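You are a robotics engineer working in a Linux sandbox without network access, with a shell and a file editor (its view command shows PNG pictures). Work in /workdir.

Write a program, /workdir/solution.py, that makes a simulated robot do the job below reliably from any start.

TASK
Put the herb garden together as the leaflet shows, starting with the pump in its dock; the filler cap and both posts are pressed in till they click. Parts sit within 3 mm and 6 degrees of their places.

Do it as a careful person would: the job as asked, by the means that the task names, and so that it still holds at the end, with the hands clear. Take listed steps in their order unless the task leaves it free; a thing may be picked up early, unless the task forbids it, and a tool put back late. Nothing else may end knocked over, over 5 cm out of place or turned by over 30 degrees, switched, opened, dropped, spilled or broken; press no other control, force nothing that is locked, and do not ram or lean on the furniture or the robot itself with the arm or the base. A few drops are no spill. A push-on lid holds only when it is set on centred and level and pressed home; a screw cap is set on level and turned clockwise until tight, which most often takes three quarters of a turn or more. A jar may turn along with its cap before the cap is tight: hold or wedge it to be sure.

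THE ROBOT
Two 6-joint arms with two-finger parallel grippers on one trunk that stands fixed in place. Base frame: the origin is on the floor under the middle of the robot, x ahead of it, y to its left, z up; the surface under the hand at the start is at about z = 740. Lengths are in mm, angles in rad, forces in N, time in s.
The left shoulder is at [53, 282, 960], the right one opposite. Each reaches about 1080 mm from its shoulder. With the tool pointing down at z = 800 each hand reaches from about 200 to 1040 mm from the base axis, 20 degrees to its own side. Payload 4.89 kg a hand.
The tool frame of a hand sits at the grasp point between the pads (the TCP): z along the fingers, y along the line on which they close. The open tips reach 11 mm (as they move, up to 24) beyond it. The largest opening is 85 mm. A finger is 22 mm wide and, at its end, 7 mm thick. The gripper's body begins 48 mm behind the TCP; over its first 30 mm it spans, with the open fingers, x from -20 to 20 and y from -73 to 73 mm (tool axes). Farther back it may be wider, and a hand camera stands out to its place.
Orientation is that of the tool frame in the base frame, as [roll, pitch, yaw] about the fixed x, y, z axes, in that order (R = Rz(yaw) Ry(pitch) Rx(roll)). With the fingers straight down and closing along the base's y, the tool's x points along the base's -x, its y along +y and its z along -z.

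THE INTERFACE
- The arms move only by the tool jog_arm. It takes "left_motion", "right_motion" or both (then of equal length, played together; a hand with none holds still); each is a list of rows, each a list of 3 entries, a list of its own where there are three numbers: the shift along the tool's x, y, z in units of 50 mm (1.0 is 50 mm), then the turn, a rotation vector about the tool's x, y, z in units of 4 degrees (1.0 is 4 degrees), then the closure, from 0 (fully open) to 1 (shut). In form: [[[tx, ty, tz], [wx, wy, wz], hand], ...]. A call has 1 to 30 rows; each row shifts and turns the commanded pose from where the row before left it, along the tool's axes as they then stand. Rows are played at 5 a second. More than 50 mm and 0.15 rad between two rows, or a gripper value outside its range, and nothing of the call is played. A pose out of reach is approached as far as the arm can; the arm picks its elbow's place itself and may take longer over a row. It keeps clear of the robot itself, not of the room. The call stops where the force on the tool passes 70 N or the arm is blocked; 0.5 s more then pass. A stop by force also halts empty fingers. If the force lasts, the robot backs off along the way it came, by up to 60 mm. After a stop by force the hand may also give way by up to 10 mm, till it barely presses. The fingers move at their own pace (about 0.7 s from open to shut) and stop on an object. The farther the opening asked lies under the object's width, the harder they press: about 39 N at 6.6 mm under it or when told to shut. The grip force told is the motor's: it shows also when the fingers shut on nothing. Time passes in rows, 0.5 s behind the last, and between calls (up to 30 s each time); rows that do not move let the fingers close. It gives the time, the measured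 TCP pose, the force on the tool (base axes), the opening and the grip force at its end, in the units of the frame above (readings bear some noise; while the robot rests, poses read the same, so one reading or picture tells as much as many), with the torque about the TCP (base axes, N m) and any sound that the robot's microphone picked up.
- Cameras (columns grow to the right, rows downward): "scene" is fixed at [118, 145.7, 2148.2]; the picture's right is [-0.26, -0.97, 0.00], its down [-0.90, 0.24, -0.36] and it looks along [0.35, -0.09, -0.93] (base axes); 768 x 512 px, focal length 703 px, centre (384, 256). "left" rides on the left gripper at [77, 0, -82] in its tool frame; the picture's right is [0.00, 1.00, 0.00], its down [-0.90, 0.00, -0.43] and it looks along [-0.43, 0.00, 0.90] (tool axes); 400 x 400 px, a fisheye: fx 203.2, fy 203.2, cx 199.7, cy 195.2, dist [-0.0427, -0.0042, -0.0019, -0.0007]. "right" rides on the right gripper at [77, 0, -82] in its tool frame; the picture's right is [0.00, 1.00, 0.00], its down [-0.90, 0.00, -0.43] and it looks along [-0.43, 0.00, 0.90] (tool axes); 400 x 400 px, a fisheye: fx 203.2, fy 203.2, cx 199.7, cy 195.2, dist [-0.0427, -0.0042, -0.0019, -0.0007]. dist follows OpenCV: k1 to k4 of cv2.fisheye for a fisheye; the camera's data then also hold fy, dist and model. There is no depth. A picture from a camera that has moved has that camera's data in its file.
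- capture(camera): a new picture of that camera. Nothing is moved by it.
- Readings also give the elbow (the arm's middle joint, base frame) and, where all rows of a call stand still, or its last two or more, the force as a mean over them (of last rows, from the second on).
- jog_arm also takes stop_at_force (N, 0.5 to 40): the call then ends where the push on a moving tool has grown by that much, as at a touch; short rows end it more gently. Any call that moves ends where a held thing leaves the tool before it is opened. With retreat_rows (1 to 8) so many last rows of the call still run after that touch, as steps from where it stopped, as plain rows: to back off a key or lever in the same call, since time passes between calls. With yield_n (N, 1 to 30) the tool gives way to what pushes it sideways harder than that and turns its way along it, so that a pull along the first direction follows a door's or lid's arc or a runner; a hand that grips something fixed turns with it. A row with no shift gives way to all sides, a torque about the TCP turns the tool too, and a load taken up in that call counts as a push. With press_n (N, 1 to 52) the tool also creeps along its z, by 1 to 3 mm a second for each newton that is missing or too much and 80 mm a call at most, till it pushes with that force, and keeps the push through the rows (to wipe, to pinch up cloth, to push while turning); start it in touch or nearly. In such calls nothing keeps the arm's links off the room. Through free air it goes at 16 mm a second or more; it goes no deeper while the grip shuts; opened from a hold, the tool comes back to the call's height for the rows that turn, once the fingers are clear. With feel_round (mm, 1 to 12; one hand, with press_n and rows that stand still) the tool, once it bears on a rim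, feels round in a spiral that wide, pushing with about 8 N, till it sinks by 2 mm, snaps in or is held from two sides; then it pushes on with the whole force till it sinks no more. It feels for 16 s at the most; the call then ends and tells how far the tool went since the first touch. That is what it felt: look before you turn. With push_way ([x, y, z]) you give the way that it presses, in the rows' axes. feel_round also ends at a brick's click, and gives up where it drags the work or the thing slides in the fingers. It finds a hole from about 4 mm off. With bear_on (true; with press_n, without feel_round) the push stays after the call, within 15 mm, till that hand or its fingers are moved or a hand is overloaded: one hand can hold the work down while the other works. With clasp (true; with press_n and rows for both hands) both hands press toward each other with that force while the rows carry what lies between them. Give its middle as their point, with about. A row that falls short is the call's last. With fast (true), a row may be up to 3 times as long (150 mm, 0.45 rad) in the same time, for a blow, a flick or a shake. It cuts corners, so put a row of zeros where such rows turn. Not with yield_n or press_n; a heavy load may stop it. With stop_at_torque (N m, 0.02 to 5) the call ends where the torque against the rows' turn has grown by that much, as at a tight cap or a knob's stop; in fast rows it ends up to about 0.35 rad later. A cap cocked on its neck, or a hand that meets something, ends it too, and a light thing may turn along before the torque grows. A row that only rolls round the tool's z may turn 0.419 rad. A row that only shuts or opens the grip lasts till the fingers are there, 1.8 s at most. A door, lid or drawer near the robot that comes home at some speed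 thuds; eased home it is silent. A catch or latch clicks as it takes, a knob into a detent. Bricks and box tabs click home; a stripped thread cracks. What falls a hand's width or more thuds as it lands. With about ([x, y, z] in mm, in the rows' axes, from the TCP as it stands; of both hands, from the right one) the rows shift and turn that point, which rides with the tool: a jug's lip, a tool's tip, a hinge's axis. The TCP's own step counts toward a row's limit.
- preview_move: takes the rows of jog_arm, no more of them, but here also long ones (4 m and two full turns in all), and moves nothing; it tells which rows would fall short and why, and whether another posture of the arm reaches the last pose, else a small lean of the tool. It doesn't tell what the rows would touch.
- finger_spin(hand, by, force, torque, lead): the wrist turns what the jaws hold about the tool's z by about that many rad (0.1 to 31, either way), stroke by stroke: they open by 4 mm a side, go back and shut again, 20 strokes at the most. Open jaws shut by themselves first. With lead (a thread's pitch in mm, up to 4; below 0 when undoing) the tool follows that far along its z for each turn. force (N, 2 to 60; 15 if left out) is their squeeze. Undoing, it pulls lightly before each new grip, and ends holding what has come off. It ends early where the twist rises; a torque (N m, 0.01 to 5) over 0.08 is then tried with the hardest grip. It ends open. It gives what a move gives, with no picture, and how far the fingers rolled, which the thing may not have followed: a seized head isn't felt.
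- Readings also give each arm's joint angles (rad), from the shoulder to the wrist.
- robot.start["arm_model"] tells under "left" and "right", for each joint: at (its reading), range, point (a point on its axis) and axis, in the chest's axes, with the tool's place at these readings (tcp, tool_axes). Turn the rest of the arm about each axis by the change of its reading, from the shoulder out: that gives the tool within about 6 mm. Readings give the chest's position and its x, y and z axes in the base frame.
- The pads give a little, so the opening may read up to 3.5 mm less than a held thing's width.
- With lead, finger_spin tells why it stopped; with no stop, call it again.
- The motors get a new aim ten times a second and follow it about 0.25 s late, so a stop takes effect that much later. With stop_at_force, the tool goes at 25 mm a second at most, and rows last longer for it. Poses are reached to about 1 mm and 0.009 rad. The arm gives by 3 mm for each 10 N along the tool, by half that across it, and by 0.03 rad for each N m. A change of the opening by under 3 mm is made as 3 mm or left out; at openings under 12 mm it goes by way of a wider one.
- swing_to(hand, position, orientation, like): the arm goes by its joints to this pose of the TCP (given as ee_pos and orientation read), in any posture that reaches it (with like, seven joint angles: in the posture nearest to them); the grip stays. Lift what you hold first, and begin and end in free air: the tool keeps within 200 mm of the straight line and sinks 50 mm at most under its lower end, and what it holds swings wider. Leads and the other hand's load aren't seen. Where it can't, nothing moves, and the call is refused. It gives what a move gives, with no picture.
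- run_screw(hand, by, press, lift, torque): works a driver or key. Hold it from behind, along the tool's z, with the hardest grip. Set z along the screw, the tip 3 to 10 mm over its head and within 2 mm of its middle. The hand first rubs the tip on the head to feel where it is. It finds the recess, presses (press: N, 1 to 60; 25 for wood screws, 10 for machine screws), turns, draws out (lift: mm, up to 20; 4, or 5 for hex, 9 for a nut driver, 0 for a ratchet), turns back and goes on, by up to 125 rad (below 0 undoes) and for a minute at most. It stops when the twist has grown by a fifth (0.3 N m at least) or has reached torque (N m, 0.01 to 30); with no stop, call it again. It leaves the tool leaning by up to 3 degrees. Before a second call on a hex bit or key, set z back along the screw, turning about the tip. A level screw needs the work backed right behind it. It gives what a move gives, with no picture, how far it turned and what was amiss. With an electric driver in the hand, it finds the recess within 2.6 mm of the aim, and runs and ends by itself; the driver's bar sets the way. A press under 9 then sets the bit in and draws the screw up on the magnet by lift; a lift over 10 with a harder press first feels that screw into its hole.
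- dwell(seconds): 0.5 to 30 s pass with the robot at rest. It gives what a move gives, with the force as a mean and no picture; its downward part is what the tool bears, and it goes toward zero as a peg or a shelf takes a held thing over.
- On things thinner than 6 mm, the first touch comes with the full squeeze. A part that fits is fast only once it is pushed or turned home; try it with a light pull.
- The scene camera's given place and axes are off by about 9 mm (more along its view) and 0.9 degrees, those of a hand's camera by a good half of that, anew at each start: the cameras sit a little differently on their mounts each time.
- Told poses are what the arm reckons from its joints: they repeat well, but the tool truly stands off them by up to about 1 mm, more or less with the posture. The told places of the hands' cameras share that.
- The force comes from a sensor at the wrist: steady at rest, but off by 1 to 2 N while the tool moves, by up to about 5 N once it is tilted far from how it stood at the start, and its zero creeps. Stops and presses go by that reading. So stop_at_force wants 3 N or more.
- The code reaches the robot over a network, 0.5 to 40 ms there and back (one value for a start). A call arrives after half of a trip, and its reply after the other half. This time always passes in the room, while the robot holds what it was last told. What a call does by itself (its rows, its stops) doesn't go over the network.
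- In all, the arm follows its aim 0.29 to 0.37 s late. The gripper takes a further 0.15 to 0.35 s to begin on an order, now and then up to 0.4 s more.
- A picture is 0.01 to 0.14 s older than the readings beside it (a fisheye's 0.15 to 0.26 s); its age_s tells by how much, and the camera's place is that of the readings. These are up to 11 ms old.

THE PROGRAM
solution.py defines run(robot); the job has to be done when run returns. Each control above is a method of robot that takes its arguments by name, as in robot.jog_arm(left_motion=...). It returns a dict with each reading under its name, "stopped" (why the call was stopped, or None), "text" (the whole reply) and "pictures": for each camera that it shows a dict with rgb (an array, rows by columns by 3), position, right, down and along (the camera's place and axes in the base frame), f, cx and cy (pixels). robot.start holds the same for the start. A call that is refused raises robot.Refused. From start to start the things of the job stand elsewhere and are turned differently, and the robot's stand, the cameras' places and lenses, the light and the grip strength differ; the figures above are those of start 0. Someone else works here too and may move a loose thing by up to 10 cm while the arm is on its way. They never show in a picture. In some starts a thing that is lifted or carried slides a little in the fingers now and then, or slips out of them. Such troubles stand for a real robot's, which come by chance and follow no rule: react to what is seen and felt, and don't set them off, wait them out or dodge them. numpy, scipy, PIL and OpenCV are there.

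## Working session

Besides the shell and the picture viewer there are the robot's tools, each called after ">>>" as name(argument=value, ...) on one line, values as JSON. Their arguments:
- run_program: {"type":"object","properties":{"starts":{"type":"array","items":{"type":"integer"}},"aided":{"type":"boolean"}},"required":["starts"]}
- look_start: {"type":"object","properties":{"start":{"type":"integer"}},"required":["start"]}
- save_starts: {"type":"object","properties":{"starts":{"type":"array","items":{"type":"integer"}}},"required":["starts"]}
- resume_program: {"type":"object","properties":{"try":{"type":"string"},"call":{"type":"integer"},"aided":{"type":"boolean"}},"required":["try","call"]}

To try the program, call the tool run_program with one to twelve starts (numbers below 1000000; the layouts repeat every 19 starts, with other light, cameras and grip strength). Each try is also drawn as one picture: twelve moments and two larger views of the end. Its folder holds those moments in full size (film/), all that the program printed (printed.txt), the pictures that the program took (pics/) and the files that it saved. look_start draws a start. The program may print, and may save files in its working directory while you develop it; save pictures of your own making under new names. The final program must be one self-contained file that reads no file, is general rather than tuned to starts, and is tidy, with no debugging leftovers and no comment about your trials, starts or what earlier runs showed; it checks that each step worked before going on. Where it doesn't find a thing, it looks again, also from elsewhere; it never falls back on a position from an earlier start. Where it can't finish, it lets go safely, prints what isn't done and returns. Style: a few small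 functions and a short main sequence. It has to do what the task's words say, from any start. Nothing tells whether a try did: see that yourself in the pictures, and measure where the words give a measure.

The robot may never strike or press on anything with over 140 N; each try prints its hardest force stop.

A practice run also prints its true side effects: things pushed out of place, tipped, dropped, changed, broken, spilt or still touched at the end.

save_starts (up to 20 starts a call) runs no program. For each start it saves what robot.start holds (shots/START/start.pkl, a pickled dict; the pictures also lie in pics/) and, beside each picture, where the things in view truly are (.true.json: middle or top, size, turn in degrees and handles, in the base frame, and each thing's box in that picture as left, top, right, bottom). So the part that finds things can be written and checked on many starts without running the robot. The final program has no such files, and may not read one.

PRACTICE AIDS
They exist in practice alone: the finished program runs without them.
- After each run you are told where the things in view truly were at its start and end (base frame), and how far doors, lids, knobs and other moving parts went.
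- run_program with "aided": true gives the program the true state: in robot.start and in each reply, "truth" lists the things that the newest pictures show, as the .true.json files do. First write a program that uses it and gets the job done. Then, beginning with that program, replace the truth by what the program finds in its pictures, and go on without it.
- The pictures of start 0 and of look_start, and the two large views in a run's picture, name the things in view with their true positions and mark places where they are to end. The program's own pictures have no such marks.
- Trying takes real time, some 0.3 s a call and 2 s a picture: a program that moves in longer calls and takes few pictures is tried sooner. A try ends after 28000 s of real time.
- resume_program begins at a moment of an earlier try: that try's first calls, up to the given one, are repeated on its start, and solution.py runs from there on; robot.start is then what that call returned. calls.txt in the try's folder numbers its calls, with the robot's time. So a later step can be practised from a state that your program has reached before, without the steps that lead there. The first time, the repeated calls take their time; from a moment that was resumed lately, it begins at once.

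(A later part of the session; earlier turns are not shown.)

```bash
cd /workdir && ls runs | tail -20; ls dev; python dev/sum.py 013 | cut -c1-260
```

```text
008_start21
008_start22
008_start23
008_start25
008_start26
008_start27
008_start31
008_start34
008_start37
009_start0
010_start0
011_start0
012_start0
012_start3
012_start4
012_start9
013_start0
013_start2
013_start3
013_start5
base0.py
cal.pkl
col.py
collect.py
domecol.pkl
drops.py
e1.py
e2.py
e3.py
e4.py
fit1.py
fit2.py
fit3.py
found.pkl
mk.sh
off.py
room.py
sfm.py
shapes.py
sum.py
t1.py
t2.py
t3.py
t4.py
t5.py
t6.py
t7.py
t8.py
t9.py
tanks.pkl
tanks.py
trace.py
u1.py
u10.py
u11.py
u12.py
u13.py
u2.py
u3.py
u4.py
u5.py
u6.py
u7.py
u8.py
u9.py
v3.py
v4.py
v5.py
v6.py
view.py
w1.py
w2.py
w3.py
w4.py
== 013_start0 t 2676  OPEN [13, 14, 15, 16,  real 1761.354201078415
explore
0 pump@32 m0.56(-0.8,0.3) p0.78(-0.1,0.3)e(1.,-0.5) l-10 n1[0.5 0.4 0.2] p0.82(-0.,0.7)e(0.4,-0.4)
1 deck@51 m0.88(0.,0.5) p0.88(-0.1,0.1)e(0.,-0.1) l-0 n1[-0.1 0.3 0.8] p0.80(0.5,-0.1)e(-0.3,-0.8)
2 basket@75 m0.92(-0.1,0.1) p0.97(-0.,-0.)e(-0.,0.) r-10 n1[0.5 0.4 -0.] p0.90(-0.1,0.7)e(-0.2,0.3)
3 basket@90 m0.92(-0.3,-0.1) p0.95(-0.,0.)e(0.2,-0.2) r-0 n1[0.6 -0.2 0.3] p0.93(0.5,0.2)e(-0.3,0.1)
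4 basket@105 m0.94(-0.,0.2) p0.95(0.3,0.3)e(-0.2,0.4) r-0 n1[0.4 0.6 0.2] p0.93(0.6,0.1)e(-0.2,-0.1)
5 basket@120 m0.92(0.1,0.2) p0.87(-0.5,0.2)e(0.,-0.1) r-0 n1[0.3 0.3 -0.2] p0.92(0.3,0.3)e(0.3,0.6)
6 pellet@135 m0.71(-0.2,0.9) p1.00(0.5,0.2)e(0.4,0.3) r-10 n1[0.5 -1.2 0.2] p0.96(-0.3,-0.6)e(0.1,-0.1)
7 pellet@150 m0.79(-0.,-0.1) p1.00(0.7,0.3)e(0.5,-0.1) r-10 n1[-0.3 0. 0.2] p0.97(-0.5,0.1)e(-0.5,0.2)
8 pellet@165 m0.80(0.5,0.7) p1.00(0.,-0.)e(-0.,0.7) r-0 n1[0.2 -0.1 0.4] p0.94(0.1,-0.4)e(-0.4,-0.1)
9 pellet@180 m0.75(0.2,1.) p1.00(-1.,1.)e(0.4,0.3) r-10 n1[0.3 -0.2 0.8] p0.94(0.2,-1.)e(0.2,0.2)
10 dome@195 m0.70(-0.9,1.3) p0.93(0.2,-1.1)e(0.4,-0.3) r-10 !! lower the dome does not go into its seat 
      INSPECT [745.1 -12.9 740. -90.2] lost ['dome'] 
      FIND dome [ 594.6 -423.8 760.7] tilt 0 m0.92 true-est [-0.6 -0.2 0.3] tilt 0 | others [0.88, 0.87, 0.87, 0.87, 0.87, 0.87]
10 dome@261 m0.68(-0.3,0.4) p0.95(0.1,-0.2)e(-0.7,0.) r-10 !! lower the dome does not go into its seat 
      INSPECT [745.4 -13. 740. -90.3] lost ['dome'] 
      FIND dome [ 593.5 -424. 760.6] tilt 0 m0.93 true-est [-0.5 0. 0.4] tilt 0 | others [0.9, 0.88, 0.83, 0.83, 0.83, 0.83]
10 dome@327 m0.69(-0.2,-1.3) p0.91(0.,-0.4)e(-0.5,0.4) r-10 !! lower the dome does not go into its seat 
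      INSPECT [745.4 -12.9 740. -90.3] lost ['dome'] 
      FIND dome [ 592.9 -426.7 762. ] tilt 0 m0.91 true-est [ 0.1 0.7 -1. ] tilt 0 | others [0.88, 0.87, 0.87, 0.83, 0.83, 0.83]
10 dome@394 m0.70(0.1,0.9) p0.92(-0.1,0.2)e(0.2,0.5) r-10 !! lower the dome does not go into its seat 
      INSPECT [745. -12.7 740. -90.2] lost ['dome'] 
      FIND dome [ 593. -426.6 761.3] tilt 0 m0.91 true-est [-0. -0.4 -0.3] tilt 0 | others [0.87, 0.84, 0.84, 0.84, 0.84, 0.84]
10 dome@462 m0.70(-0.7,-0.5) p0.95(0.1,-0.1)e(-0.1,-0.3) r-10 !! lower the dome does not go into its seat 
      INSPECT [744.8 -12.6 740. -90.1] lost ['dome'] 
      FIND dome [ 593.8 -427.1 760.3] tilt 0 m0.92 true-est [0.2 0.1 0.7] tilt 0 | others [0.88, 0.87, 0.85, 0.85, 0.85, 0.84]
10 dome@528 m0.79(-1.,1.2) p0.84(1.1,0.3)e(-0.9,-0.2) r10 n1[0.1 -0.7 4.5] p0.63(-0.1,-0.2)e(-0.,0.)
11 dome@546 m0.75(0.1,-0.6) p0.91(-0.1,-0.2)e(0.3,-0.6) r-20 n9[0.7 -0.5 -0.6] p0.84(0.4,-0.5)e(0.6,0.2)
12 dome@578 m0.77(1.5,-0.4) p0.87(0.1,-0.7)e(0.3,0.3) r-20 !! lower the dome does not go into its seat 
      INSPECT [746.1 -13. 740. -90.1] lost ['dome'] 
      FIND dome [ 752.3 -428.8 762.3] tilt 0 m0.89 true-est [-0.3 -0.2 -1.3] tilt 0 | others [0.86, 0.82, 0.82, 0.82, 0.82, 0.82]
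12 dome@645 m0.73(-0.,-1.) p0.91(0.,-0.1)e(-0.3,-0.2) r20 !! lower the dome does not go into its seat 
      INSPECT [746. -13. 740. -90.] lost ['dome'] !! find the right hand has no free way 
      INSPECT [746. -13.3 740. -90.1] lost ['dome'] 
      FIND dome [ 749. -429.8 762.8] tilt 0 m0.90 true-est [ 0. -0.2 -1.8] tilt 0 | others [0.87, 0.87, 0.86, 0.83, 0.83, 0.82]
12 dome@731 m0.75(0.3,-0.6) p0.88(-0.1,-0.3)e(0.1,0.1) r20 n4[0.6 1. 1.] p0.70(1.2,0.3)e(-0.5,0.1)
13 dome@754 m0.82(0.6,0.7) p0.87(0.5,1.4)e(-0.1,0.2) r-20 !! lower the dome does not go into its seat thud 
      INSPECT [746. -13.5 740. -90. ] lost ['dome'] 
      FIND dome [ 833.9 -229.8 768.7] tilt 0 m0.81 true-est [-2.9 4.8 -2.7] tilt 90 | others [0.81, 0.81, 0.81, 0.8, 0.8, 0.79]
13 dome@823 m0.82(0.9,1.7) p0.78(-1.2,0.7)e(-1.7,4.1) r-0 !! lower the dome does not go into its seat 
      INSPECT [746.2 -12.9 740. -90.1] lost ['dome'] 
      FIND dome [ 832.5 -230.4 770.5] tilt 0 m0.81 true-est [-3.5 4.4 -4.5] tilt 90 | others [0.81, 0.78, 0.78, 0.78, 0.78, 0.78]
13 dome@890 m0.81(0.6,0.9) p0.77(-2.3,1.5)e(-1.2,2.8) !! take the fingers did not get the dome 
      INSPECT [746.2 -13.2 740. -90. ] lost ['dome'] 
      FIND dome [ 833.6 -229.4 761.5] tilt 179 m0.85 true-est [-0.6 0.4 -0.5] tilt 180 | others [0.8, 0.8, 0.8, 0.7, 0.7, 0.7]
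13 dome@917 !! install no hand can bring the dome to its seat 
      INSPECT [746.2 -13.1 740. -90. ] lost ['dome'] 
      FIND dome [ 833.7 -229.3 761.2] tilt 179 m0.87 true-est [-0.7 0.3 -0.2] tilt 180 | others [0.75, 0.75, 0.74, 0.73, 0.73, 0.72]
13 dome@938 !! install no hand can bring the dome to its seat 
      INSPECT [746.3 -12.9 740. -90. ] lost ['dome'] 
      FIND dome [ 835.5 -226.2 762.5] tilt 158 m0.71 true-est [-2.5 -2.8 -1.5] tilt 180 | others [0.76, 0.76, 0.75, 0.75, 0.75, 0.75]
13 dome@959 !! install no hand can bring the dome to its seat 
      INSPECT [746.2 -13.1 740. -90. ] lost ['dome'] 
      FIND dome [ 833.6 -229.2 761.1] tilt 179 m0.87 true-est [-0.6 0.2 -0.1] tilt 180 | others [0.82, 0.82, 0.82, 0.82, 0.82, 0.82]
13 dome@979 !! install no hand can bring the dome to its seat
== 013_start2 t 2494  OPEN [14, 15, 16, 17,  real 1466.093522787094
explore
0 pump@32 p0.88(-0.3,0.2)e(0.1,0.5) l-0 n1[0.5 -0.4 -0.3] m0.58(-1.1,-1.1) p0.98(1.1,1.4)e(-0.1,0.1) r-10 n1[0.7 -0.7 0.3] p0.75(0.7,-0.6)e(-0.1,-1.1)
1 deck@60 m0.88(-0.3,-3.) p0.87(0.2,0.)e(-0.1,2.) l-40 n1[0.1 0.3 -1.2] p0.81(0.5,0.7)e(1.1,2.5)
2 basket@89 m0.89(0.8,0.) p0.85(1.,0.7)e(-0.4,0.4) r-30 n1[0.8 -0.2 0.2] p0.94(1.2,0.3)e(-0.3,-0.5)
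3 basket@105 m0.74(1.2,-0.) p0.96(0.6,-0.5)e(0.1,-0.4) r-20 n1[-0.2 0.5 0.1] p0.84(-0.1,0.1)e(-0.6,-0.3)
4 basket@122 m0.63(0.6,-0.1) p0.87(1.7,-0.)e(-0.5,-0.9) r-20 n1[-0.1 -1.5 0.1] p0.84(-0.5,-1.2)e(-0.8,-0.9)
5 basket@137 m0.77(-0.2,-0.9) p0.83(0.8,-0.8)e(0.2,-0.8) r-20 n1[0.6 0.1 0.2] p0.83(0.4,0.2)e(-0.4,-0.5)
6 pellet@153 m0.58(2.5,-0.9) p1.00(-0.5,-0.1)e(-0.3,-0.4) r-30 n1[-0.5 0.8 1.4] p0.96(0.3,0.5)e(-0.9,0.2)
7 pellet@168 m0.58(1.,-1.) p0.99(-1.,-0.9)e(-0.3,0.) r-20 n1[0.2 -0.1 1.5] p0.92(0.7,0.6)e(-1.2,-0.8)
8 pellet@184 m0.42(0.3,-1.6) p1.00(-0.4,-1.3)e(-0.5,-0.4) r-20 n1[-0.2 -0.6 1.5] p0.96(0.2,-0.1)e(-0.3,-0.5)
9 pellet@199 m0.54(0.,-0.6) p0.98(-1.2,-0.8)e(-0.8,-0.1) r-20 n1[1.2 0.8 0.7] p0.91(1.5,0.7)e(-0.6,-0.3)
10 dome@214 m0.65(1.4,-2.1) p0.90(-0.6,0.2)e(-0.9,0.2) r-30 !! lower the dome does not go into its seat 
      INSPECT [894.4 -65.1 740. -90. ] lost ['dome'] 
      FIND dome [ 737.8 -444.7 761.6] tilt 0 m0.83 true-est [ 0.2 -0.3 -0.6] tilt 0 | others [0.8, 0.79, 0.78, 0.78, 0.78, 0.78]
10 dome@283 m0.69(1.,1.7) p0.90(0.9,0.2)e(-0.6,-0.5) r-30 !! lower the dome does not go into its seat 
      INSPECT [894.3 -64.8 740. -90. ] lost ['dome'] 
      FIND dome [ 736.5 -444.9 761.4] tilt 0 m0.84 true-est [ 0.5 -0.1 -0.4] tilt 0 | others [0.79, 0.79, 0.78, 0.78, 0.78, 0.78]
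10 dome@352 m0.68(2.,1.6) p0.84(0.9,0.9)e(-0.4,-1.) r-30 !! lower the dome does not go into its seat 
      INSPECT [894. -65.3 740. -90. ] lost ['dome'] 
      FIND dome [ 735.1 -445. 765.5] tilt 0 m0.78 true-est [ 0.9 1. -4.5] tilt 0 | others [0.78, 0.78, 0.78, 0.78, 0.78, 0.77]
10 dome@425 m0.70(1.8,1.4) p0.85(1.5,1.9)e(-0.6,-0.9) r-30 n7[-2.4 -0.8 4.5] p0.46(-1.3,-0.5)e(-0.7,0.2)
11 dome@453 m0.55(1.5,2.5) p0.80(-0.2,-0.5)e(-1.5,0.4) r-20 !! lower the dome does not go into its seat 
      INSPECT [894.1 -65.6 740. -90.1] lost ['dome'] 
      FIND dome [ 842.7 -490.5 762. ] tilt 0 m0.81 true-est [-0.7 0.5 -1. ] tilt 0 | others [0.74, 0.74, 0.74, 0.74, 0.74, 0.73]
11 dome@524 m0.56(1.6,1.6) p0.72(1.,-0.1)e(-1.6,0.7) r-20 !! lower the dome does not go into its seat 
      INSPECT [894.4 -65.1 740. -90. ] lost ['dome'] !! find the right hand has no free way 
      INSPECT [894.2 -65.4 740. -90. ] lost ['dome'] !! find the right hand has no free way 
      INSPECT [894.3 -65.2 740. -90.1] lost ['dome'] 
      FIND dome [ 843.5 -491. 760.4] tilt 0 m0.78 true-est [-0.5 0. 0.6] tilt 0 | others [0.8, 0.79, 0.79, 0.79, 0.79, 0.79]
11 dome@640 m0.55(1.5,1.5) p0.81(-0.1,-0.2)e(-0.5,0.3) r-30 n3[-1.3 -0.9 -0.8] p0.45(-1.4,-1.2)e(-0.4,-0.3)
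12 dome@659 m0.59(0.4,1.5) p0.83(-0.2,-1.1)e(-1.2,-0.5) r-20 n12[-0. 3. -0.3] p0.44(1.,-0.1)e(-1.6,1.5)
13 dome@699 m0.62(1.2,2.4) p0.69(-0.1,-0.8)e(-1.2,-0.9) r-20 n4[-1. 0.9 -0.2] p0.54(-1.3,0.7)e(0.1,-1.1)
14 filler cap@722 m0.86(-0.4,-1.) p0.70(-0.1,-0.2) l-30 n1[-0.6 -0.1 2.2] snap* !! install the left arm fell short 
      INSPECT [894.2 -65.5 740. -90. ] lost []
14 filler cap@747 m-0.06(0.,0.) !! install the seat of the filler cap does not show 
      INSPECT [894.2 -65.7 740. -90. ] lost []
14 filler cap@760 m-0.09(0.,0.) !! install the seat of the filler cap does not show 
      INSPECT [893.9 -65.5 740. -90.1] lost []
14 filler cap@773 m0.31(-0.5,-2.9) !! install the seat of the filler cap does not show 
      INSPECT [894. -65.3 740. -90.1] lost []
14 filler cap@786 m-0.10(0.,0.) !! install the seat of the filler cap does not show 
      INSPECT [894.1 -65.5 740. -90. ] lost []
14 filler cap@799 m0.35(-1.8,-2.7) !! install the seat of the filler cap does not show 
      INSPECT [894.1 -65.5 740. -90. ] lost []
14 filler cap@812 m-0.10(0.,0.) !! install the seat of the filler cap does not show 
      INSPECT [893.8 -65.6 740. -90.1] lost []
14 filler cap@825 m-0.07(0.,0.) !! install the seat of the filler cap does not show
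== 013_start3 t 2081  OPEN [16, 17, 18] real 1245.108430385589
explore
0 pump@32 m0.87(-1.8,-1.6) p0.85(0.9,1.4)e(-1.1,0.6) l-0 n1[0.2 0.2 0.2] p0.90(-0.9,0.3)e(0.8,0.6)
1 deck@49 m0.88(-1.2,-0.2) p0.86(0.2,-0.7)e(-0.1,1.3) l-0 n1[0.3 -0. -0.1] p0.84(-0.5,0.1)e(0.8,0.3)
2 basket@73 m0.95(0.2,0.2) p0.97(-0.2,-0.1)e(-0.7,-0.4) r-20 n1[-0.2 -1.3 0.1] p0.96(-0.4,-1.4)e(0.,-0.3)
3 basket@88 m0.82(-0.2,-0.8) p0.98(0.,-0.1)e(-0.5,0.6) r-10 n1[-0.1 1.2 0.2] p0.85(-0.6,1.)e(0.5,0.4)
4 basket@104 m0.92(0.2,-0.6) p0.94(-0.,0.4)e(-0.6,-0.1) r-0 n1[-0.1 -0.6 0.] p0.87(-0.2,-0.5)e(-0.3,0.6)
5 basket@119 m0.93(-0.1,-0.4) p0.89(-0.,0.7)e(-0.3,-0.1) r-0 n1[0. 0.2 -0.2] p0.95(-0.2,0.2)e(-0.1,-0.2)
6 pellet@134 m0.62(-0.4,-1.3) p0.97(-0.3,0.7)e(0.3,0.1) r-20 n1[1.3 -1.3 0.7] p0.95(1.,-0.7)e(-0.8,0.5)
7 pellet@149 m0.57(-0.7,0.1) p1.00(0.3,0.8)e(-0.3,-0.4) r-10 n1[-0.6 -0.7 0.1] p0.93(-0.3,-1.2)e(-0.2,0.6)
8 pellet@164 m0.81(-0.2,-0.6) p1.00(-0.,0.5)e(-0.3,-0.4) r-10 n1[-1. -0. 0.7] p0.84(-1.7,-0.)e(0.7,0.2)
9 pellet@179 m0.83(-0.4,0.3) p1.00(-0.8,0.9)e(-0.7,-0.3) r-0 n1[-0. -0.3 0.4] p0.76(-0.5,-0.5)e(0.6,0.7)
10 dome@194 m0.61(-0.4,-1.2) p0.91(-0.1,-1.6)e(-0.3,-0.9) r-20 !! lower the dome does not go into its seat 
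      INSPECT [744.8 86. 740. -89.7] lost ['dome'] 
      FIND dome [ 624.8 -267.8 760.7] tilt 0 m0.92 true-est [-0.8 -0.2 0.3] tilt 0 | others [0.83, 0.83, 0.83, 0.83, 0.83, 0.83]
10 dome@262 m0.59(1.5,1.2) p0.89(-0.1,0.5)e(-0.8,-0.6) r-20 !! lower the dome does not go into its seat 
      INSPECT [745.3 86.6 740. -90.1] lost ['dome'] 
      FIND dome [ 623.3 -267.1 761.4] tilt 0 m0.87 true-est [-0.3 0.1 -0.4] tilt 0 | others [0.84, 0.84, 0.84, 0.83, 0.83, 0.83]
10 dome@328 m0.65(0.4,0.2) p0.88(0.1,0.3)e(-0.4,-0.2) r-20 n4[-0.2 1. -0.6] p0.60(0.,1.4)e(-0.1,0.1)
11 dome@351 m0.58(-0.6,0.) p0.87(-0.2,-0.4)e(-0.,-0.1) r-20 !! lower the dome does not go into its seat 
      INSPECT [744.9 86.1 740. -89.7] lost ['dome'] 
      FIND dome [ 665.1 -339.1 761.6] tilt 0 m0.88 true-est [-0.1 0.1 -0.6] tilt 0 | others [0.85, 0.81, 0.8, 0.8, 0.8, 0.8]
11 dome@420 m0.79(1.,0.9) p0.92(-0.3,-0.4)e(0.3,0.4) r20 n1[-0.1 0.4 0.5] p0.57(-0.9,0.3)e(0.8,-0.2)
12 dome@437 m0.88(0.3,-0.8) p0.87(-0.4,-0.3)e(-0.3,-0.) r30 !! lower the dome does not go into its seat 
      INSPECT [745.6 86.3 740. -90.1] lost ['dome'] 
      FIND dome [ 757.2 -360. 760.1] tilt 0 m0.84 true-est [-0.2 -0. 0.9] tilt 0 | others [0.81, 0.81, 0.81, 0.81, 0.81, 0.81]
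12 dome@506 m0.53(0.6,-0.) p0.88(0.2,-0.1)e(-0.4,0.1) r-30 n16[-2.3 -0.1 -1.5] p0.54(-0.,1.8)e(-2.5,-1.9)
13 dome@552 m0.88(-0.4,0.7) p0.85(-0.2,0.3)e(0.1,-0.3) r-20 n17[1.8 -1.3 -0.7] p0.53(0.3,-0.7)e(1.1,-0.)
14 filler cap@600 m0.93(-0.9,-1.2) p0.68(0.8,1.2) l-0 snap n1[0.2 0.9 1.2]
15 float stick@614 m0.91(0.3,-1.) p0.87(0.9,-0.2)e(-0.7,1.7) l-10 n1[0.4 -0.2 1.5] p0.96(-0.1,-0.8)e(-0.2,1.7)
16 post@629 m0.70(-1.6,-0.9) p0.96(1.5,-0.4) l-10 n1[0.6 0.4 2.3] snap* !! install the left arm fell short 
      INSPECT [745.7 86.4 740. -90.2] lost []
16 post@653 m-0.00(0.,0.) !! install the seat of the post does not show 
      INSPECT [745.3 86.5 740. -90.1] lost []
16 post@663 m-0.00(0.,0.) !! install the seat of the post does not show 
      INSPECT [745.7 86.3 740. -90.1] lost []
16 post@673 m0.02(0.,0.) !! install the seat of the post does not show 
      INSPECT [745.5 86.6 740. -90.2] lost []
16 post@683 m-0.00(0.,0.) !! install the seat of the post does not show 
      INSPECT [745.4 85.9 740. -89.8] lost []
16 post@694 m0.02(0.,0.) !! install the seat of the post does not show 
      INSPECT [745.8 86.7 740. -90.1] lost []
16 post@705 m0.02(0.,0.) !! install the seat of the post does not show 
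      INSPECT [745.3 85.8 740. -89.8] lost []
16 post@716 m0.01(0.,0.) !! install the seat of the post does not show 
      INSPECT [745.6 86.5 740. -90.1] lost []
16 post@727 m0.01(0.,0.) !! install the seat of the post does not show 
      INSPECT [745.7 86.7 740. -90.1] lost []
16 post@737 m0.02(0.,0.) !! install the seat of the post does not show 
      INSPECT [745.1 86. 740. -89.8] lost []
16 post@748 m0.01(0.,0.) !! install the seat of the post does not show
== 013_start5 t 1940  OPEN [12, 13, 14, 15,  real 1114.909024238586
explore
0 pump@32 p0.85(-0.5,0.4)e(1.3,-0.7) l-0 n1[0.2 -0.3 2.8] m0.55(-1.2,-0.7) p0.99(-0.1,-0.7)e(-0.1,0.5) r-10 n1[0.1 -0.4 2.7] p0.86(0.2,-0.5)e(0.3,0.9)
1 deck@60 m0.90(0.1,0.) p0.89(0.4,0.5)e(0.6,-0.1) l-40 n1[0.4 0.6 -0.1] p0.87(0.4,0.4)e(-0.1,0.4)
2 basket@88 m0.88(-0.6,0.1) p0.92(0.3,0.9)e(-0.3,0.3) r-30 n1[1. 0. -0.1] p0.95(0.6,-0.)e(0.4,-0.1)
3 basket@105 m0.87(-0.1,-0.1) p0.89(1.,0.1)e(-0.1,0.6) r-20 n1[-1.2 -0.5 -0.1] p0.85(-1.6,-0.9)e(0.2,-0.1)
4 basket@122 m0.85(-1.1,-0.9) p0.94(1.1,-0.3)e(0.,0.1) r-20 n1[-1.1 -0.8 -0.3] p0.89(-0.7,-0.4)e(0.6,0.1)
5 basket@137 m0.75(-1.4,-0.5) p0.86(0.8,-1.2)e(0.2,-0.1) r-20 n1[-0.2 -1.5 -0.2] p0.87(-0.3,-0.7)e(0.8,0.1)
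6 pellet@153 m0.59(-0.3,-0.8) p0.84(0.2,1.)e(-0.8,-0.1) r-30 n1[-0.3 1.2 -0.3] p0.96(-0.7,0.4)e(0.4,0.3)
7 pellet@168 m0.64(-2.1,-1.7) p0.97(-0.5,0.1)e(0.2,0.7) r-20 n1[0.2 -0.5 -0.3] p0.95(-0.6,-0.2)e(0.3,-0.2)
8 pellet@183 m0.56(-1.6,-1.8) p0.99(0.1,-0.2)e(-0.4,0.6) r-20 n1[-0.1 0.4 0.1] p0.96(-0.4,0.3)e(-0.2,0.5)
9 pellet@198 m0.58(-1.7,-1.2) p1.00(-0.5,-0.4)e(0.8,0.5) r-20 n1[0.1 -0.7 -0.1] p0.94(-0.3,-0.5)e(1.1,-0.4)
10 dome@214 m0.65(-1.3,-1.5) p0.90(-0.7,0.7)e(0.6,-0.9) r-30 n1[1.6 -0.8 0.3] p0.19(2.,-0.6)e(-0.4,0.) !! install the dome does not sit right 
      INSPECT [893.9 -63. 740. -89.8] lost ['dome'] 
      FIND dome [918.2 19.9 832.9] tilt 0 m0.69 true-est [-0.2 -0.9 0.1] tilt 0 | others [0.74, 0.74, 0.74, 0.74, 0.74, 0.74]
10 dome@252
11 dome@252 m0.62(-0.8,-1.) p0.90(-1.2,0.2)e(-0.6,-0.8) r-20 n1[0.3 0.9 0.3] p0.25(-0.1,0.4)e(0.1,-0.2) !! install the dome does not sit right 
      INSPECT [894.1 -63.4 740. -89.7] lost ['dome'] 
      FIND dome [915.5 -35. 834.6] tilt 0 m0.76 true-est [ 0.5 -1. -1.6] tilt 0 | others [0.71, 0.71, 0.71, 0.71, 0.7, 0.7]
11 dome@293
12 dome@293 m0.64(-0.7,-1.4) p0.92(-1.1,0.5)e(-0.4,-0.9) r-20 thud !! install the dome slipped out of the fingers 
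      INSPECT [894.2 -63.3 740. -89.8] lost ['dome'] 
      FIND dome [ 877.4 -289.8 760.7] tilt 179 m0.83 true-est [-0.4 -0.2 0.3] tilt 180 | others [0.76, 0.75, 0.75, 0.56, 0.56, 0.56]
12 dome@329 !! install no hand can bring the dome to its seat 
      INSPECT [893.7 -63.3 740. -89.8] lost ['dome'] 
      FIND dome [ 877.4 -289.5 760.3] tilt 179 m0.82 true-est [-0.4 -0.5 0.7] tilt 180 | others [0.81, 0.8, 0.8, 0.8, 0.8, 0.8]
12 dome@353 !! install no hand can bring the dome to its seat 
      INSPECT [894. -63.1 740. -89.8] lost ['dome'] 
      FIND dome [ 877.3 -289.1 761.4] tilt 178 m0.78 true-est [-0.3 -0.9 -0.4] tilt 180 | others [0.78, 0.78, 0.77, 0.76, 0.76, 0.65]
12 dome@377 !! install no hand can bring the dome to its seat 
      INSPECT [894. -63.1 740. -89.8] lost ['dome'] 
      FIND dome [ 877.3 -289.7 760.4] tilt 179 m0.84 true-est [-0.3 -0.3 0.6] tilt 180 | others [0.79, 0.79, 0.79, 0.77, 0.77, 0.67]
12 dome@401 !! install no hand can bring the dome to its seat 
      INSPECT [894. -63. 740. -89.8] lost ['dome'] 
      FIND dome [ 877.3 -289.8 760.7] tilt 179 m0.81 true-est [-0.3 -0.2 0.3] tilt 180 | others [0.8, 0.8, 0.79, 0.79, 0.79, 0.79]
12 dome@425 !! install no hand can bring the dome to its seat 
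      INSPECT [894.1 -63.2 740. -89.7] lost ['dome'] 
      FIND dome [ 878.9 -286.6 766.4] tilt 164 m0.70 true-est [-1.9 -3.4 -5.4] tilt 180 | others [0.82, 0.81, 0.81, 0.81, 0.81, 0.81]
12 dome@449 !! install no hand can bring the dome to its seat 
      INSPECT [894. -63.3 740. -89.8] lost ['dome'] 
      FIND dome [ 877.2 -289.6 760.3] tilt 180 m0.84 true-est [-0.2 -0.4 0.7] tilt 180 | others [0.8, 0.8, 0.8, 0.8, 0.8, 0.78]
12 dome@473 !! install no hand can bring the dome to its seat 
      INSPECT [894.3 -63.5 740. -89.8] lost ['dome'] 
      FIND dome [ 877.3 -289.7 761. ] tilt 179 m0.83 true-est [-0.3 -0.3 0. ] tilt 180 | others [0.8, 0.8, 0.79, 0.66, 0.63, 0.62]
12 dome@498 !! install no hand can bring the dome to its seat 
      INSPECT [894.1 -63.4 740. -89.8] lost ['dome'] 
      FIND dome [ 877.3 -289.3 761.4] tilt 179 m0.77 true-est [-0.3 -0.7 -0.4] tilt 180 | others [0.8, 0.8, 0.79, 0.79, 0.79, 0.79]
12 dome@522 !! install no hand can bring the dome to its seat 
      INSPECT [894.5 -63.1 740. -89.7] lost ['dome'] 
      FIND dome [ 877.4 -289.4 761.3] tilt 179 m0.77 true-est [-0.4 -0.6 -0.3] tilt 180 | others [0.8, 0.8, 0.8, 0.8, 0.78, 0.63]
12 dome@546 !! install no hand can bring the dome to its seat 
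      INSPECT [893.9 -63.2 740. -89.8] lost ['dome'] 
      FIND dome [ 877.4 -289.6 760.5] tilt 180 m0.84 true-est [-0.4 -0.4 0.5] tilt 180 | others [0.8, 0.8, 0.8, 0.8, 0.79, 0.67]
12 dome@571 !! install no hand can bring the dome to its seat 
      INSPECT [893.9 -63.2 740. -89.7] lost ['dome'] 
      FIND dome [ 877.4 -289.5 761.4] tilt 179 m0.78 true-est [-0.4 -0.5 -0.4] tilt 180 | others [0.79, 0.79, 0.79, 0.79, 0.63, 0.62]
12 dome@595 !! install no hand can bring the dome to its seat
```

View /workdir/start0/pics/000_scene.png

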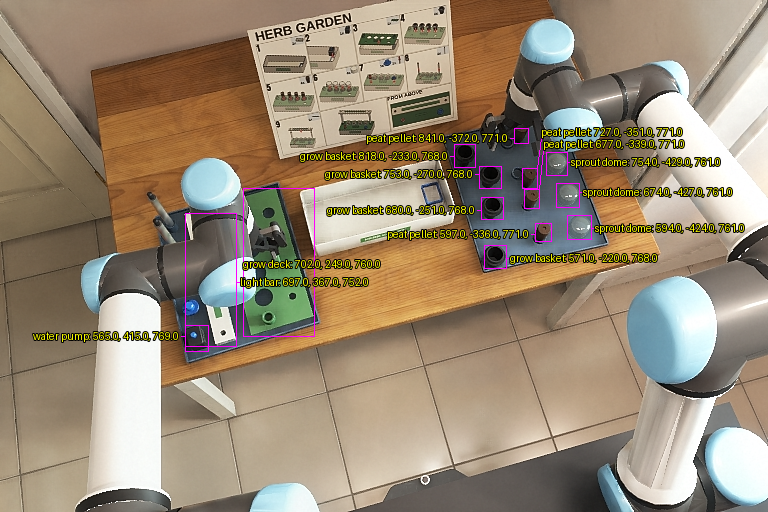

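```bash
cd /workdir && grep -n -i "squeeze\|DOME =" -A1 tmp/src_012/*.py | cut -c1-220 | head -20; grep -h "STEP 1[01] " -A16 runs/012_start9/trace.txt | cut -c1-210 | head -50; cat dev/t9.py
```

```text
tmp/src_012/d_kit.py:18:    squeeze: float = 0      # the opening asked for; only a part that gives needs one
tmp/src_012/d_kit.py-19-
--
tmp/src_012/d_kit.py:61:DOME = Kind('dome', np.vstack([turned(PALE, (0, 22.7), (25.6, 22.7), (30.2, 19.3), (35, 9)),
tmp/src_012/d_kit.py-62-                               turned(PALE, (23, 19.7), (23.1, 19.7))]),
tmp/src_012/d_kit.py:63:            [round_body(23, 35)], 46, (0, 0, 10, 0), ANY_TURN, entry=22, squeeze=44.5)
tmp/src_012/d_kit.py-64-CAP = Kind('filler cap', np.vstack([turned(BLUE, (7, 17), (9.5, 17), screen=(25, 9)), turned(BLUE, (9.5, 9), (25, 9))]),
--
tmp/src_012/f_bench.py:137:        hand.grip(kind.squeeze)
tmp/src_012/f_bench.py-138-        if abs(hand.width - kind.width) > 4:
STEP 10 dome at call 247
  #248 t460 r sight/travel/move n7 [840.4  63.6 888.6  60.  -10.   -0. ] w85.1 F[-0.2  0.6 -0.6]   
  #249 pic 79
CONFIRM dome mate [816.2  21.2 777.  -90.1] moved [-0.5  0.9  0.   0. ] m0.75 
  #250 t465 r sight/travel/move n19 [ 638.2 -477.3  816.6  -50.1  -10.    -0. ] w85.1 F[ 0.2  0.4 -0.9]   
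  #251 pic 80
CONFIRM dome part [ 641.1 -480.1  744.     0. ] moved [ 1.2 -1.3  0.   0. ] m0.93 true-est [-1.1  1.1 -0.5] tilt 0
  #252 t467 r take/travel/move n8 [ 639.4 -478.4  811.4  -50.1  -10.    -0. ] w55.9 F[ 0.1  0.  -0.5]   
  #253 t470 r install/take/creep n11 [ 639.2 -478.4  777.4  -50.1  -10.    -0. ] w55.9 F[ 0.3  0.1 -0.4]   
  #254 t471 r install/take/grip n1 [ 639.2 -478.4  777.4  -50.1  -10.    -0. ] w45.1 F[ 0.   0.  -0.5]   
  #255 pic 81
  #256 t473 r install/take/move n6 [ 638.9 -478.3  929.7  -50.1  -10.    -0. ] w45.1 F[ 0.   0.2 -1. ] HELD [ 640.5 -480.2  896.3] true-est [  -0.5    1.2 -152.8] tilt 0  
  #257 t477 r put/travel/move n20 [814.2  19.6 886.7  59.9 -10.1   0.1] w45.1 F[ 0.   0.2 -0.3] HELD [815.4  21.8 853.3] true-est [ -98.4 -472.8 -109.8] tilt 0  
  #258 pic 82
  #259 t478 r put/lower/move n3 [814.1  19.5 876.   59.9 -10.1   0.1] w45.1 F[-0.7  1.  -0.1] HELD [815.3  21.7 842.6] true-est [ -98.3 -472.7  -99.1] tilt 0  
  #260 t484 r put/lower/creep n25 [816.2  17.7 840.9  59.9 -10.1   0.1] w45.1 F[-0.3  0.5 -0.4] HELD [817.4  19.9 807.5] true-est [-100.4 -470.9  -64. ] tilt 0  
LOWER dome foot-goal [ 1.3 -1.3 -7.8]
--
STEP 11 dome at call 264
  #265 t491 r sight/travel/move n7 [848.7  22.1 888.1  59.9  -9.9   0. ] w85.1 F[-0.2  0.4 -0.9]   
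  #266 pic 84
CONFIRM dome mate [817.3 -34.3 777.  -90.1] moved [0.8 1.4 0.  0. ] m0.75 
  #267 t495 r sight/travel/move n17 [ 730.5 -457.3  817.1  -30.1  -10.2   -0.1] w85.1 F[ 0.3  0.2 -1.5]   
  #268 pic 85
CONFIRM dome part [ 718.5 -451.1  744.     0. ] moved [ 1.5 -0.9  0.   0. ] m0.91 true-est [-1.5  0.1 -0.5] tilt 0
  #269 t497 r take/travel/move n5 [ 717.1 -450.4  811.5  -30.1  -10.2   -0.1] w55.9 F[ 0.6  0.1 -0.8]   
  #270 t500 r install/take/creep n11 [ 716.8 -450.1  777.1  -30.1  -10.2   -0.1] w55.9 F[ 0.2  0.  -1.3]   
  #271 t501 r install/take/grip n1 [ 716.9 -450.2  777.2  -30.1   -9.7   -0.1] w45.5 F[-0.1  0.2 -1. ]   
  #272 pic 86
  #273 t503 r install/take/move n6 [ 716.2 -450.1  929.7  -30.1   -9.9   -0.1] w45.5 F[ 0.7  0.9 -0.9] HELD [ 717.8 -451.1  896.5] true-est [-0.8  0.1 -0. ] tilt 0  
  #274 t507 r put/travel/move n18 [815.8 -35.7 886.2  60.   -9.7  -0.1] w45.5 F[ 0.   0.2 -0.4] HELD [816.8 -34.1 853. ] true-est [-0.7 -0.9  0.5] tilt 0  
  #275 pic 87
  #276 t508 r put/lower/move n3 [815.9 -35.7 876.8  60.   -9.7  -0.1] w45.5 F[-0.3 -0.3 -0.7] HELD [816.9 -34.1 843.6] true-est [-0.8 -0.9 -0.1] tilt 0  
  #277 t514 r put/lower/creep n25 [815.5 -36.2 841.5  60.   -9.7  -0.1] w45.5 F[-0.1  0.2  0.2] HELD [816.5 -34.6 808.3] true-est [-0.4 -1.4  7.2] tilt 0  
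LOWER dome foot-goal [-0.9 -0.3 -7. ]
exec(open('/workdir/dev/off.py').read())
import json
TK=pickle.load(open('/workdir/dev/tanks.pkl','rb'))
class Rb: pass
def world(i):
    rb=Rb(); rb.start=pickle.load(open(f'/workdir/shots/{i}/start.pkl','rb')); b=Bench(rb)
    th={}
    for c in ('scene','left','right'):
        for t in json.load(open(f'/workdir/shots/{i}/pics/000_{c}.true.json'))['things']: th[(t['name'],tuple(t['centre']))]=t
    K={'water pump':PUMP,'grow deck':DECK,'grow basket':BASKET,'peat pellet':PELLET,'sprout dome':DOME,'float stick':FLOAT,'light bar':BAR}
    things=[Thing(K[t['name']],frame(*t['centre'][:2],t['foot_top_z'][0],t['yaw'])) for t in th.values() if t['name'] in K]
    deck=[t for t in things if t.kind is DECK][0]
    things+=[Thing(CAP,deck.pose@frame(-58,172)),Thing(POST,deck.pose@frame(75,172)),Thing(POST,deck.pose@frame(135,172))]
    if not any(t.kind is FLOAT for t in things): things.append(Thing(FLOAT,deck.pose@frame(10,172)))
    tp=frame(round((TK[i][0]+5-5)/50)*50-5,round((TK[i][1]+13.5)/50)*50-13.5,740,-90); tank=Thing(TANK,tp); room=Thing(ROOM,raised(tp,-740))
    things+=[tank,room,Thing(TRAYS['left'],deck.pose@frame(0,65,-4)),Thing(TRAYS['right'],frame(tp[0,3]-35,tp[1,3]-327,740))]
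    b.things=things; b.bases={TANK:tank,DECK:deck,ROOM:room}
    for h in b.hands: h.aim=h.pose=h.rest
    return b
def fake(b,out):
    def play(s,poses,**k):
        s.aim=s.pose=poses[-1]; s.width=s.opening or getattr(b,'_w',0); s.clicked=True; s.reply['stopped']=None; return None
    Hand.play=play; Hand.look=lambda s:None
    def creep(s,t,step,force):
        s.aim=s.pose=raised(t,7) if force==9 else t; s.clicked=True; return force!=5
    Hand.creep=creep
    def locate(hand,kind,shape,pose,tool):
        b._w=kind.width
        size, points = abs(shape[:, :2]).max(), carry(pose, shape[:, :3]); spot=np.r_[points.mean(0)[:2], points[:, 2].max()]
        b.look_at(hand, spot, max(125, 1.3 * size), like=tool); d=(hand.pose@hand.mount)[:3,3]-spot
        ob=angle(unit(d),UP)
        if ob>12 or norm(d)>max(125,1.3*size)+50: out.append(f'({ob:.0f}°{norm(d):.0f})')
        return pose
    b.locate=locate; b.calibrate=lambda *a:None
    def find(t): t.lost=None
    b.find=find
    take=b.take
    def _take(h,t,g):
        out.append(f'{h.side[0]}{numbers(g@DOWN)[4]:.0f}'); b._t=t; b._g=g; b._p=t.pose; take(h,t,g)
    b.take=_take; put=b.put
    def _put(h,goal,*a):
        t=h.held; o=b.obstacles(t); c=work_risk(h,(b._p@b._g)[None],Thing(t.kind,b._p),o)[0]+release(h,t.kind,h.hold,goal,o)[0]; out.append(f'/{c:.0f}'); return put(h,goal,*a)
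    b.put=_put
if __name__=='__main__':
  for i in (map(int,sys.argv[1:]) if sys.argv[1:] else range(19)):
    b=world(i); out=[]; fake(b,out); t0=time.time(); tp=b.bases[TANK].pose
    for step in STEPS:
        if not any(t.kind is step.kind and not t.step for t in b.things): out.append(' -'); continue
        out.append(f' {step.kind.name[:2]}:')
        try: b.install(step)
        except Trouble as e:
            out.append(f'!!{e}')
            for h in b.hands: h.held=None; h.aim=h.pose=h.rest
            for t in b.things: t.lost=None
    print(f'{i} {tp[0,3]:.0f},{tp[1,3]:.0f}:',''.join(out),round(time.time()-t0),flush=True)
```

```bash
cd /workdir && cat dev/off.py dev/w1.py; grep -h "STEP 16 " -A16 runs/013_start3/trace.txt | cut -c1-210 | head -19
```

```text
import glob,pickle,time,sys
sys.path.insert(0,'/workdir/dev')
for f in sorted(glob.glob('/workdir/src/[a-f]_*.py')): exec(compile(open(f).read(),f,'exec'))
from view import save,grid,up
np.set_printoptions(precision=2,suppress=True,linewidth=200)
class H: pass
def load(f):
    L=pickle.load(open(f,'rb')); hands={}
    for l in L:
        h=hands.setdefault(l['side'],H())
        if not hasattr(h,'mount'): h.mount=h.first=l['mount']
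        h.pose,h.width=l['pose'],l['width']; l['view']=View(h,l['pic'])
    T={}
    for l in L:
        for t in l['truth'] or []: T[(t['name'],tuple(t['centre']))]=t
    return L,hands,list(T.values())
V=lambda L,*n,side=None:[l['view'] for l in L if l['name'] in n and side in (None,l['side'])]
def draw(view,items,k=2,mask=False):
    im=view.lens['rgb'].copy()
    if mask: im[np.isnan(view.tints[0])]+=np.array([60,0,0],np.uint8)
    im=up(im,k).copy()
    for shape,pose in items:
        _,P,_,_=view.outline(shape,pose[None])
        for u in view.pixels(carry(inv(view.camera())@pose,P)): cv2.circle(im,tuple(np.round(((u+.5)*k-.5)*16).astype(int).tolist()),10,(255,0,255),-1,shift=4)
    return im[::-1,::-1]
def crop(view,c,half=40,n=200,items=(),tint=None):
    cam=view.camera(); d=unit(np.array(c)-cam[:3,3]); r=unit(np.cross(d,UP)+1e-6); dn=np.cross(d,r)
    a=(np.arange(n)-n/2+.5)*2*half/n
    P=np.array(c)+a[None,:,None]*r+a[:,None,None]*dn
    m=view.pixels(carry(inv(cam),P)).astype(np.float32)
    src=view.lens['rgb'] if tint is None else np.repeat(np.clip(np.nan_to_num(view.tints[tint[0]]*tint[1]+tint[2]),0,255).astype(np.uint8)[...,None],3,2)
    im=cv2.remap(src,m[...,0],m[...,1],cv2.INTER_CUBIC)
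    D=norm(np.array(c)-cam[:3,3])
    for shape,pose in items:
        Q=carry(pose,view.outline(shape,pose[None])[1])-cam[:3,3]; Q=Q*(D/(Q@d))[:,None]
        for u in np.c_[Q@r,Q@dn]*n/2/half+n/2-.5: cv2.circle(im,tuple(np.round(u*16).astype(int).tolist()),8,(255,0,255),-1,shift=4)
    return im
def loadcal(f):
    cal=pickle.load(open('/workdir/dev/cal.pkl','rb')); L,hands,T=load(f)
    for s,h in hands.items(): h.mount=cal[f,s]
    for l in L: h=hands[l['side']]; h.pose,h.width=l['pose'],l['width']; l['view']=View(h,l['pic'])
    return L,hands,T
def dims(build,x0,cases,reaches=(3,2,1.5,1.5),posefree=(0,1,3)):
    """fit shape dimensions over cases [(pose,views)]; build(x) must keep the point count"""
    x=np.array(x0,float); poses=[c[0] for c in cases]
    for reach in reaches:
        sh=build(x); J=[]
        for i in range(len(x)):
            y=x.copy(); y[i]+=1e-3; J.append((build(y)[:,:3]-sh[:,:3])/1e-3)
        J=np.stack(J,-1); rows=[]; rhs=[]; n=len(x); m=len(posefree)
        for ci,(_,vs) in enumerate(cases):
            for v in vs:
                P,F,A=trace(sh,poses[ci],v,reach)
                if not len(P): continue
                k=np.argmin(norm(P[:,None]-sh[None,:,:3],axis=2),1)
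                r=lambda Q,p=poses[ci]:((v.pixels(carry(inv(v.camera())@p,Q))-F)*A).sum(1)
                r0=r(P); M=np.zeros((len(P),n+m*len(cases)+1)); M[:,-1]=1
                for i in range(n): M[:,i]=(r(P+J[k,:,i]*.01)-r0)/.01
                for j,a in enumerate(posefree): M[:,n+ci*m+j]=(r(P,poses[ci]@frame(*np.eye(6)[a]*.01))-r0)/.01
                rows.append(M); rhs.append(r0)
        M=np.vstack(rows); r0=np.concatenate(rhs); d=np.zeros(M.shape[1])
        for it in range(10):
            w=1/(1+((r0+M@d)/.35)**2); d=-np.linalg.solve(M.T@(M*w[:,None])+np.diag([.05]*(len(d)-1)+[1e9]),M.T@(w*r0))
        x+=d[:n]
        for ci in range(len(cases)):
            s=np.zeros(6); s[list(posefree)]=d[n+ci*m:n+ci*m+m]; poses[ci]=poses[ci]@frame(*s)
    print('dims',x.round(2),'median',np.median(abs(r0+M@d)).round(2),len(r0)); return x,poses
def fixcount(build,x0):
    """freeze sample counts by linearising"""
    x0=np.array(x0,float); s0=build(x0); J=[(build(x0+np.eye(len(x0))[i]*1e-5)-s0)/1e-5 for i in range(len(x0))]
    return lambda x:s0+sum(j*d for j,d in zip(J,x-x0))
def runlog(d):
    L=pickle.load(open(f'/workdir/runs/{d}/log.pkl','rb')); final={l['side']:l['mount'] for l in L}; hands={s:H() for s in final}
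    class Lazy(dict):
        def __missing__(l,k):
            h=hands[l['side']]; h.mount=final[l['side']]; h.pose,h.width=l['pose'],l['width']; return View(h,l['pic'])
    return [Lazy(l) for l in L]
KINDS={k.name:k for k in (TANK,PUMP,DECK,BASKET,PELLET,DOME,CAP,FLOAT,POST,BAR)}
NM={'pump':'water pump','light bar':'light bar','filler cap':'filler cap','float stick':'float stick','pellet':'peat pellet','basket':'grow basket','dome':'sprout dome','deck':'grow deck'}
def truth_of(l,name,p):
    c=[t for t in l['truth'] or [] if t['name']==NM.get(name)]
    if not c: return None
    t=min(c,key=lambda t:norm(np.array(t['centre'])[:2]-p[:2,3])); return t if norm(np.array(t['centre'])[:2]-p[:2,3])<15 else None
def confirms(runs,name,mode):
    for d in runs:
        L=runlog(d)
        for i,l in enumerate(L):
            if 'confirm' not in l: continue
            n,part,p0,p=l['confirm']; m='mate' if not part else 'loose' if ('take' in l['name']) else 'seated'
            if n==name and m==mode: yield d,i,l,p0,p
def bias(d,names,mode):
    E=[np.array(t['centre'][:2])-p[:2,3] for n in names for _,i,l,p0,p in confirms([d],n,mode) for t in [truth_of(l,n,p)] if t]
    return np.median(E,0)
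exec(open('/workdir/dev/off.py').read())
# w1.py RUN first-pic count x y z half : crops of consecutive pictures about a point
ims=[]; a=sys.argv[1:]
while a:
    L=runlog(a[0]); i,n=int(a[1]),int(a[2]); c=list(map(float,a[3:6]))
    for j in range(i,i+n):
        im=crop(L[j]['view'],c,float(a[6]),260); cv2.putText(im,f'{j}',(5,15),0,.5,(255,255,0),1); ims.append(im)
    a=a[7:]
save('/tmp/a.png',grid(ims,min(6,len(ims))))
STEP 16 post at call 629
  #630 t1736 l look_at/travel/move n18 [ 715.1 -130.2  881.8 -119.7   -9.6    0. ] lag[ 0.6  0.3 -1.5] w85.2 F[-0.4  0.3  0.7]   
  #631 pic 110
LOCATE post mate [765.4 -48.8 800.  -90. ] moved [-1.6 -0.9  0.   0.   0.   0. ] m0.70 
  #632 t1741 l look_at/travel/move n24 [852.8 551.7 963.7  20.   -9.9  -0.2] lag[ 0.2 -0.3 -0.2] w85.2 F[ 0.1  0.2 -0.4]   
  #633 pic 111
LOCATE post part [760.9 522.1 744.    0. ] moved [ 1.5 -0.4  0.   0.   0.   0. ] m0.96 -
  #634 t1744 l take/travel/move n7 [759.1 521.4 947.3  19.9 -10.    0.2] lag[0.4 0.1 0.6] w26.0 F[0.  0.1 0. ]   
  #635 t1748 l install/take/creep n16 [758.2 521.4 894.5  20.  -10.    0.2] lag[-0.5  0.1 -0.3] w26.0 F[0.  0.1 0.1]   
  #636 t1749 l install/take/grip n1 [758.2 521.4 894.5  20.  -10.    0.2] lag[-0.4  0.1 -0.2] w15.6 F[-0.2 -0.1  0. ]   
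  #637 t1750 l install/take/move n4 [758.7 521.  943.   20.  -10.    0.2] lag[ 0.2 -0.3  0.4] w15.6 F[ 0.   0.4 -0.6] HELD [761.1 522.4 792.5] -  
TAKE post left pitch -10 plan l17
  #638 t1758 l put/travel/move n30 [763.  -47.7 994.2 -29.8  -9.9  -0. ] lag[ 0.  -0.2 -1.3] w15.6 F[-0.7  0.3 -0.1] HELD [765.1 -49.  843.7] -  
  #639 t1759 l put/travel/move n1 [762.9 -47.8 993.9 -29.8  -9.7   0. ] lag[-0.1 -0.3 -1.6] w15.6 F[-0.2  0.6 -0.8] HELD [764.5 -48.6 843.4] -  
  #640 t1760 l put/lower/move n4 [762.9 -47.9 987.9 -29.8  -9.7   0. ] lag[-0.1 -0.4 -0.6] w15.6 F[-0.4  0.5 -0.3] HELD [764.5 -48.7 837.4] -  
  #641 t1765 l put/lower/creep n24 [764.  -47.6 964.8 -29.8  -9.8   0.1] lag[ 0.2 -0.1  9.3] w15.6 F[0.  0.1 1.2] HELD [766.  -48.5 814.3] - STOP touch 
LOWER post foot-goal [0.6 0.4 2.3]
--
STEP 16 post at call 653
```

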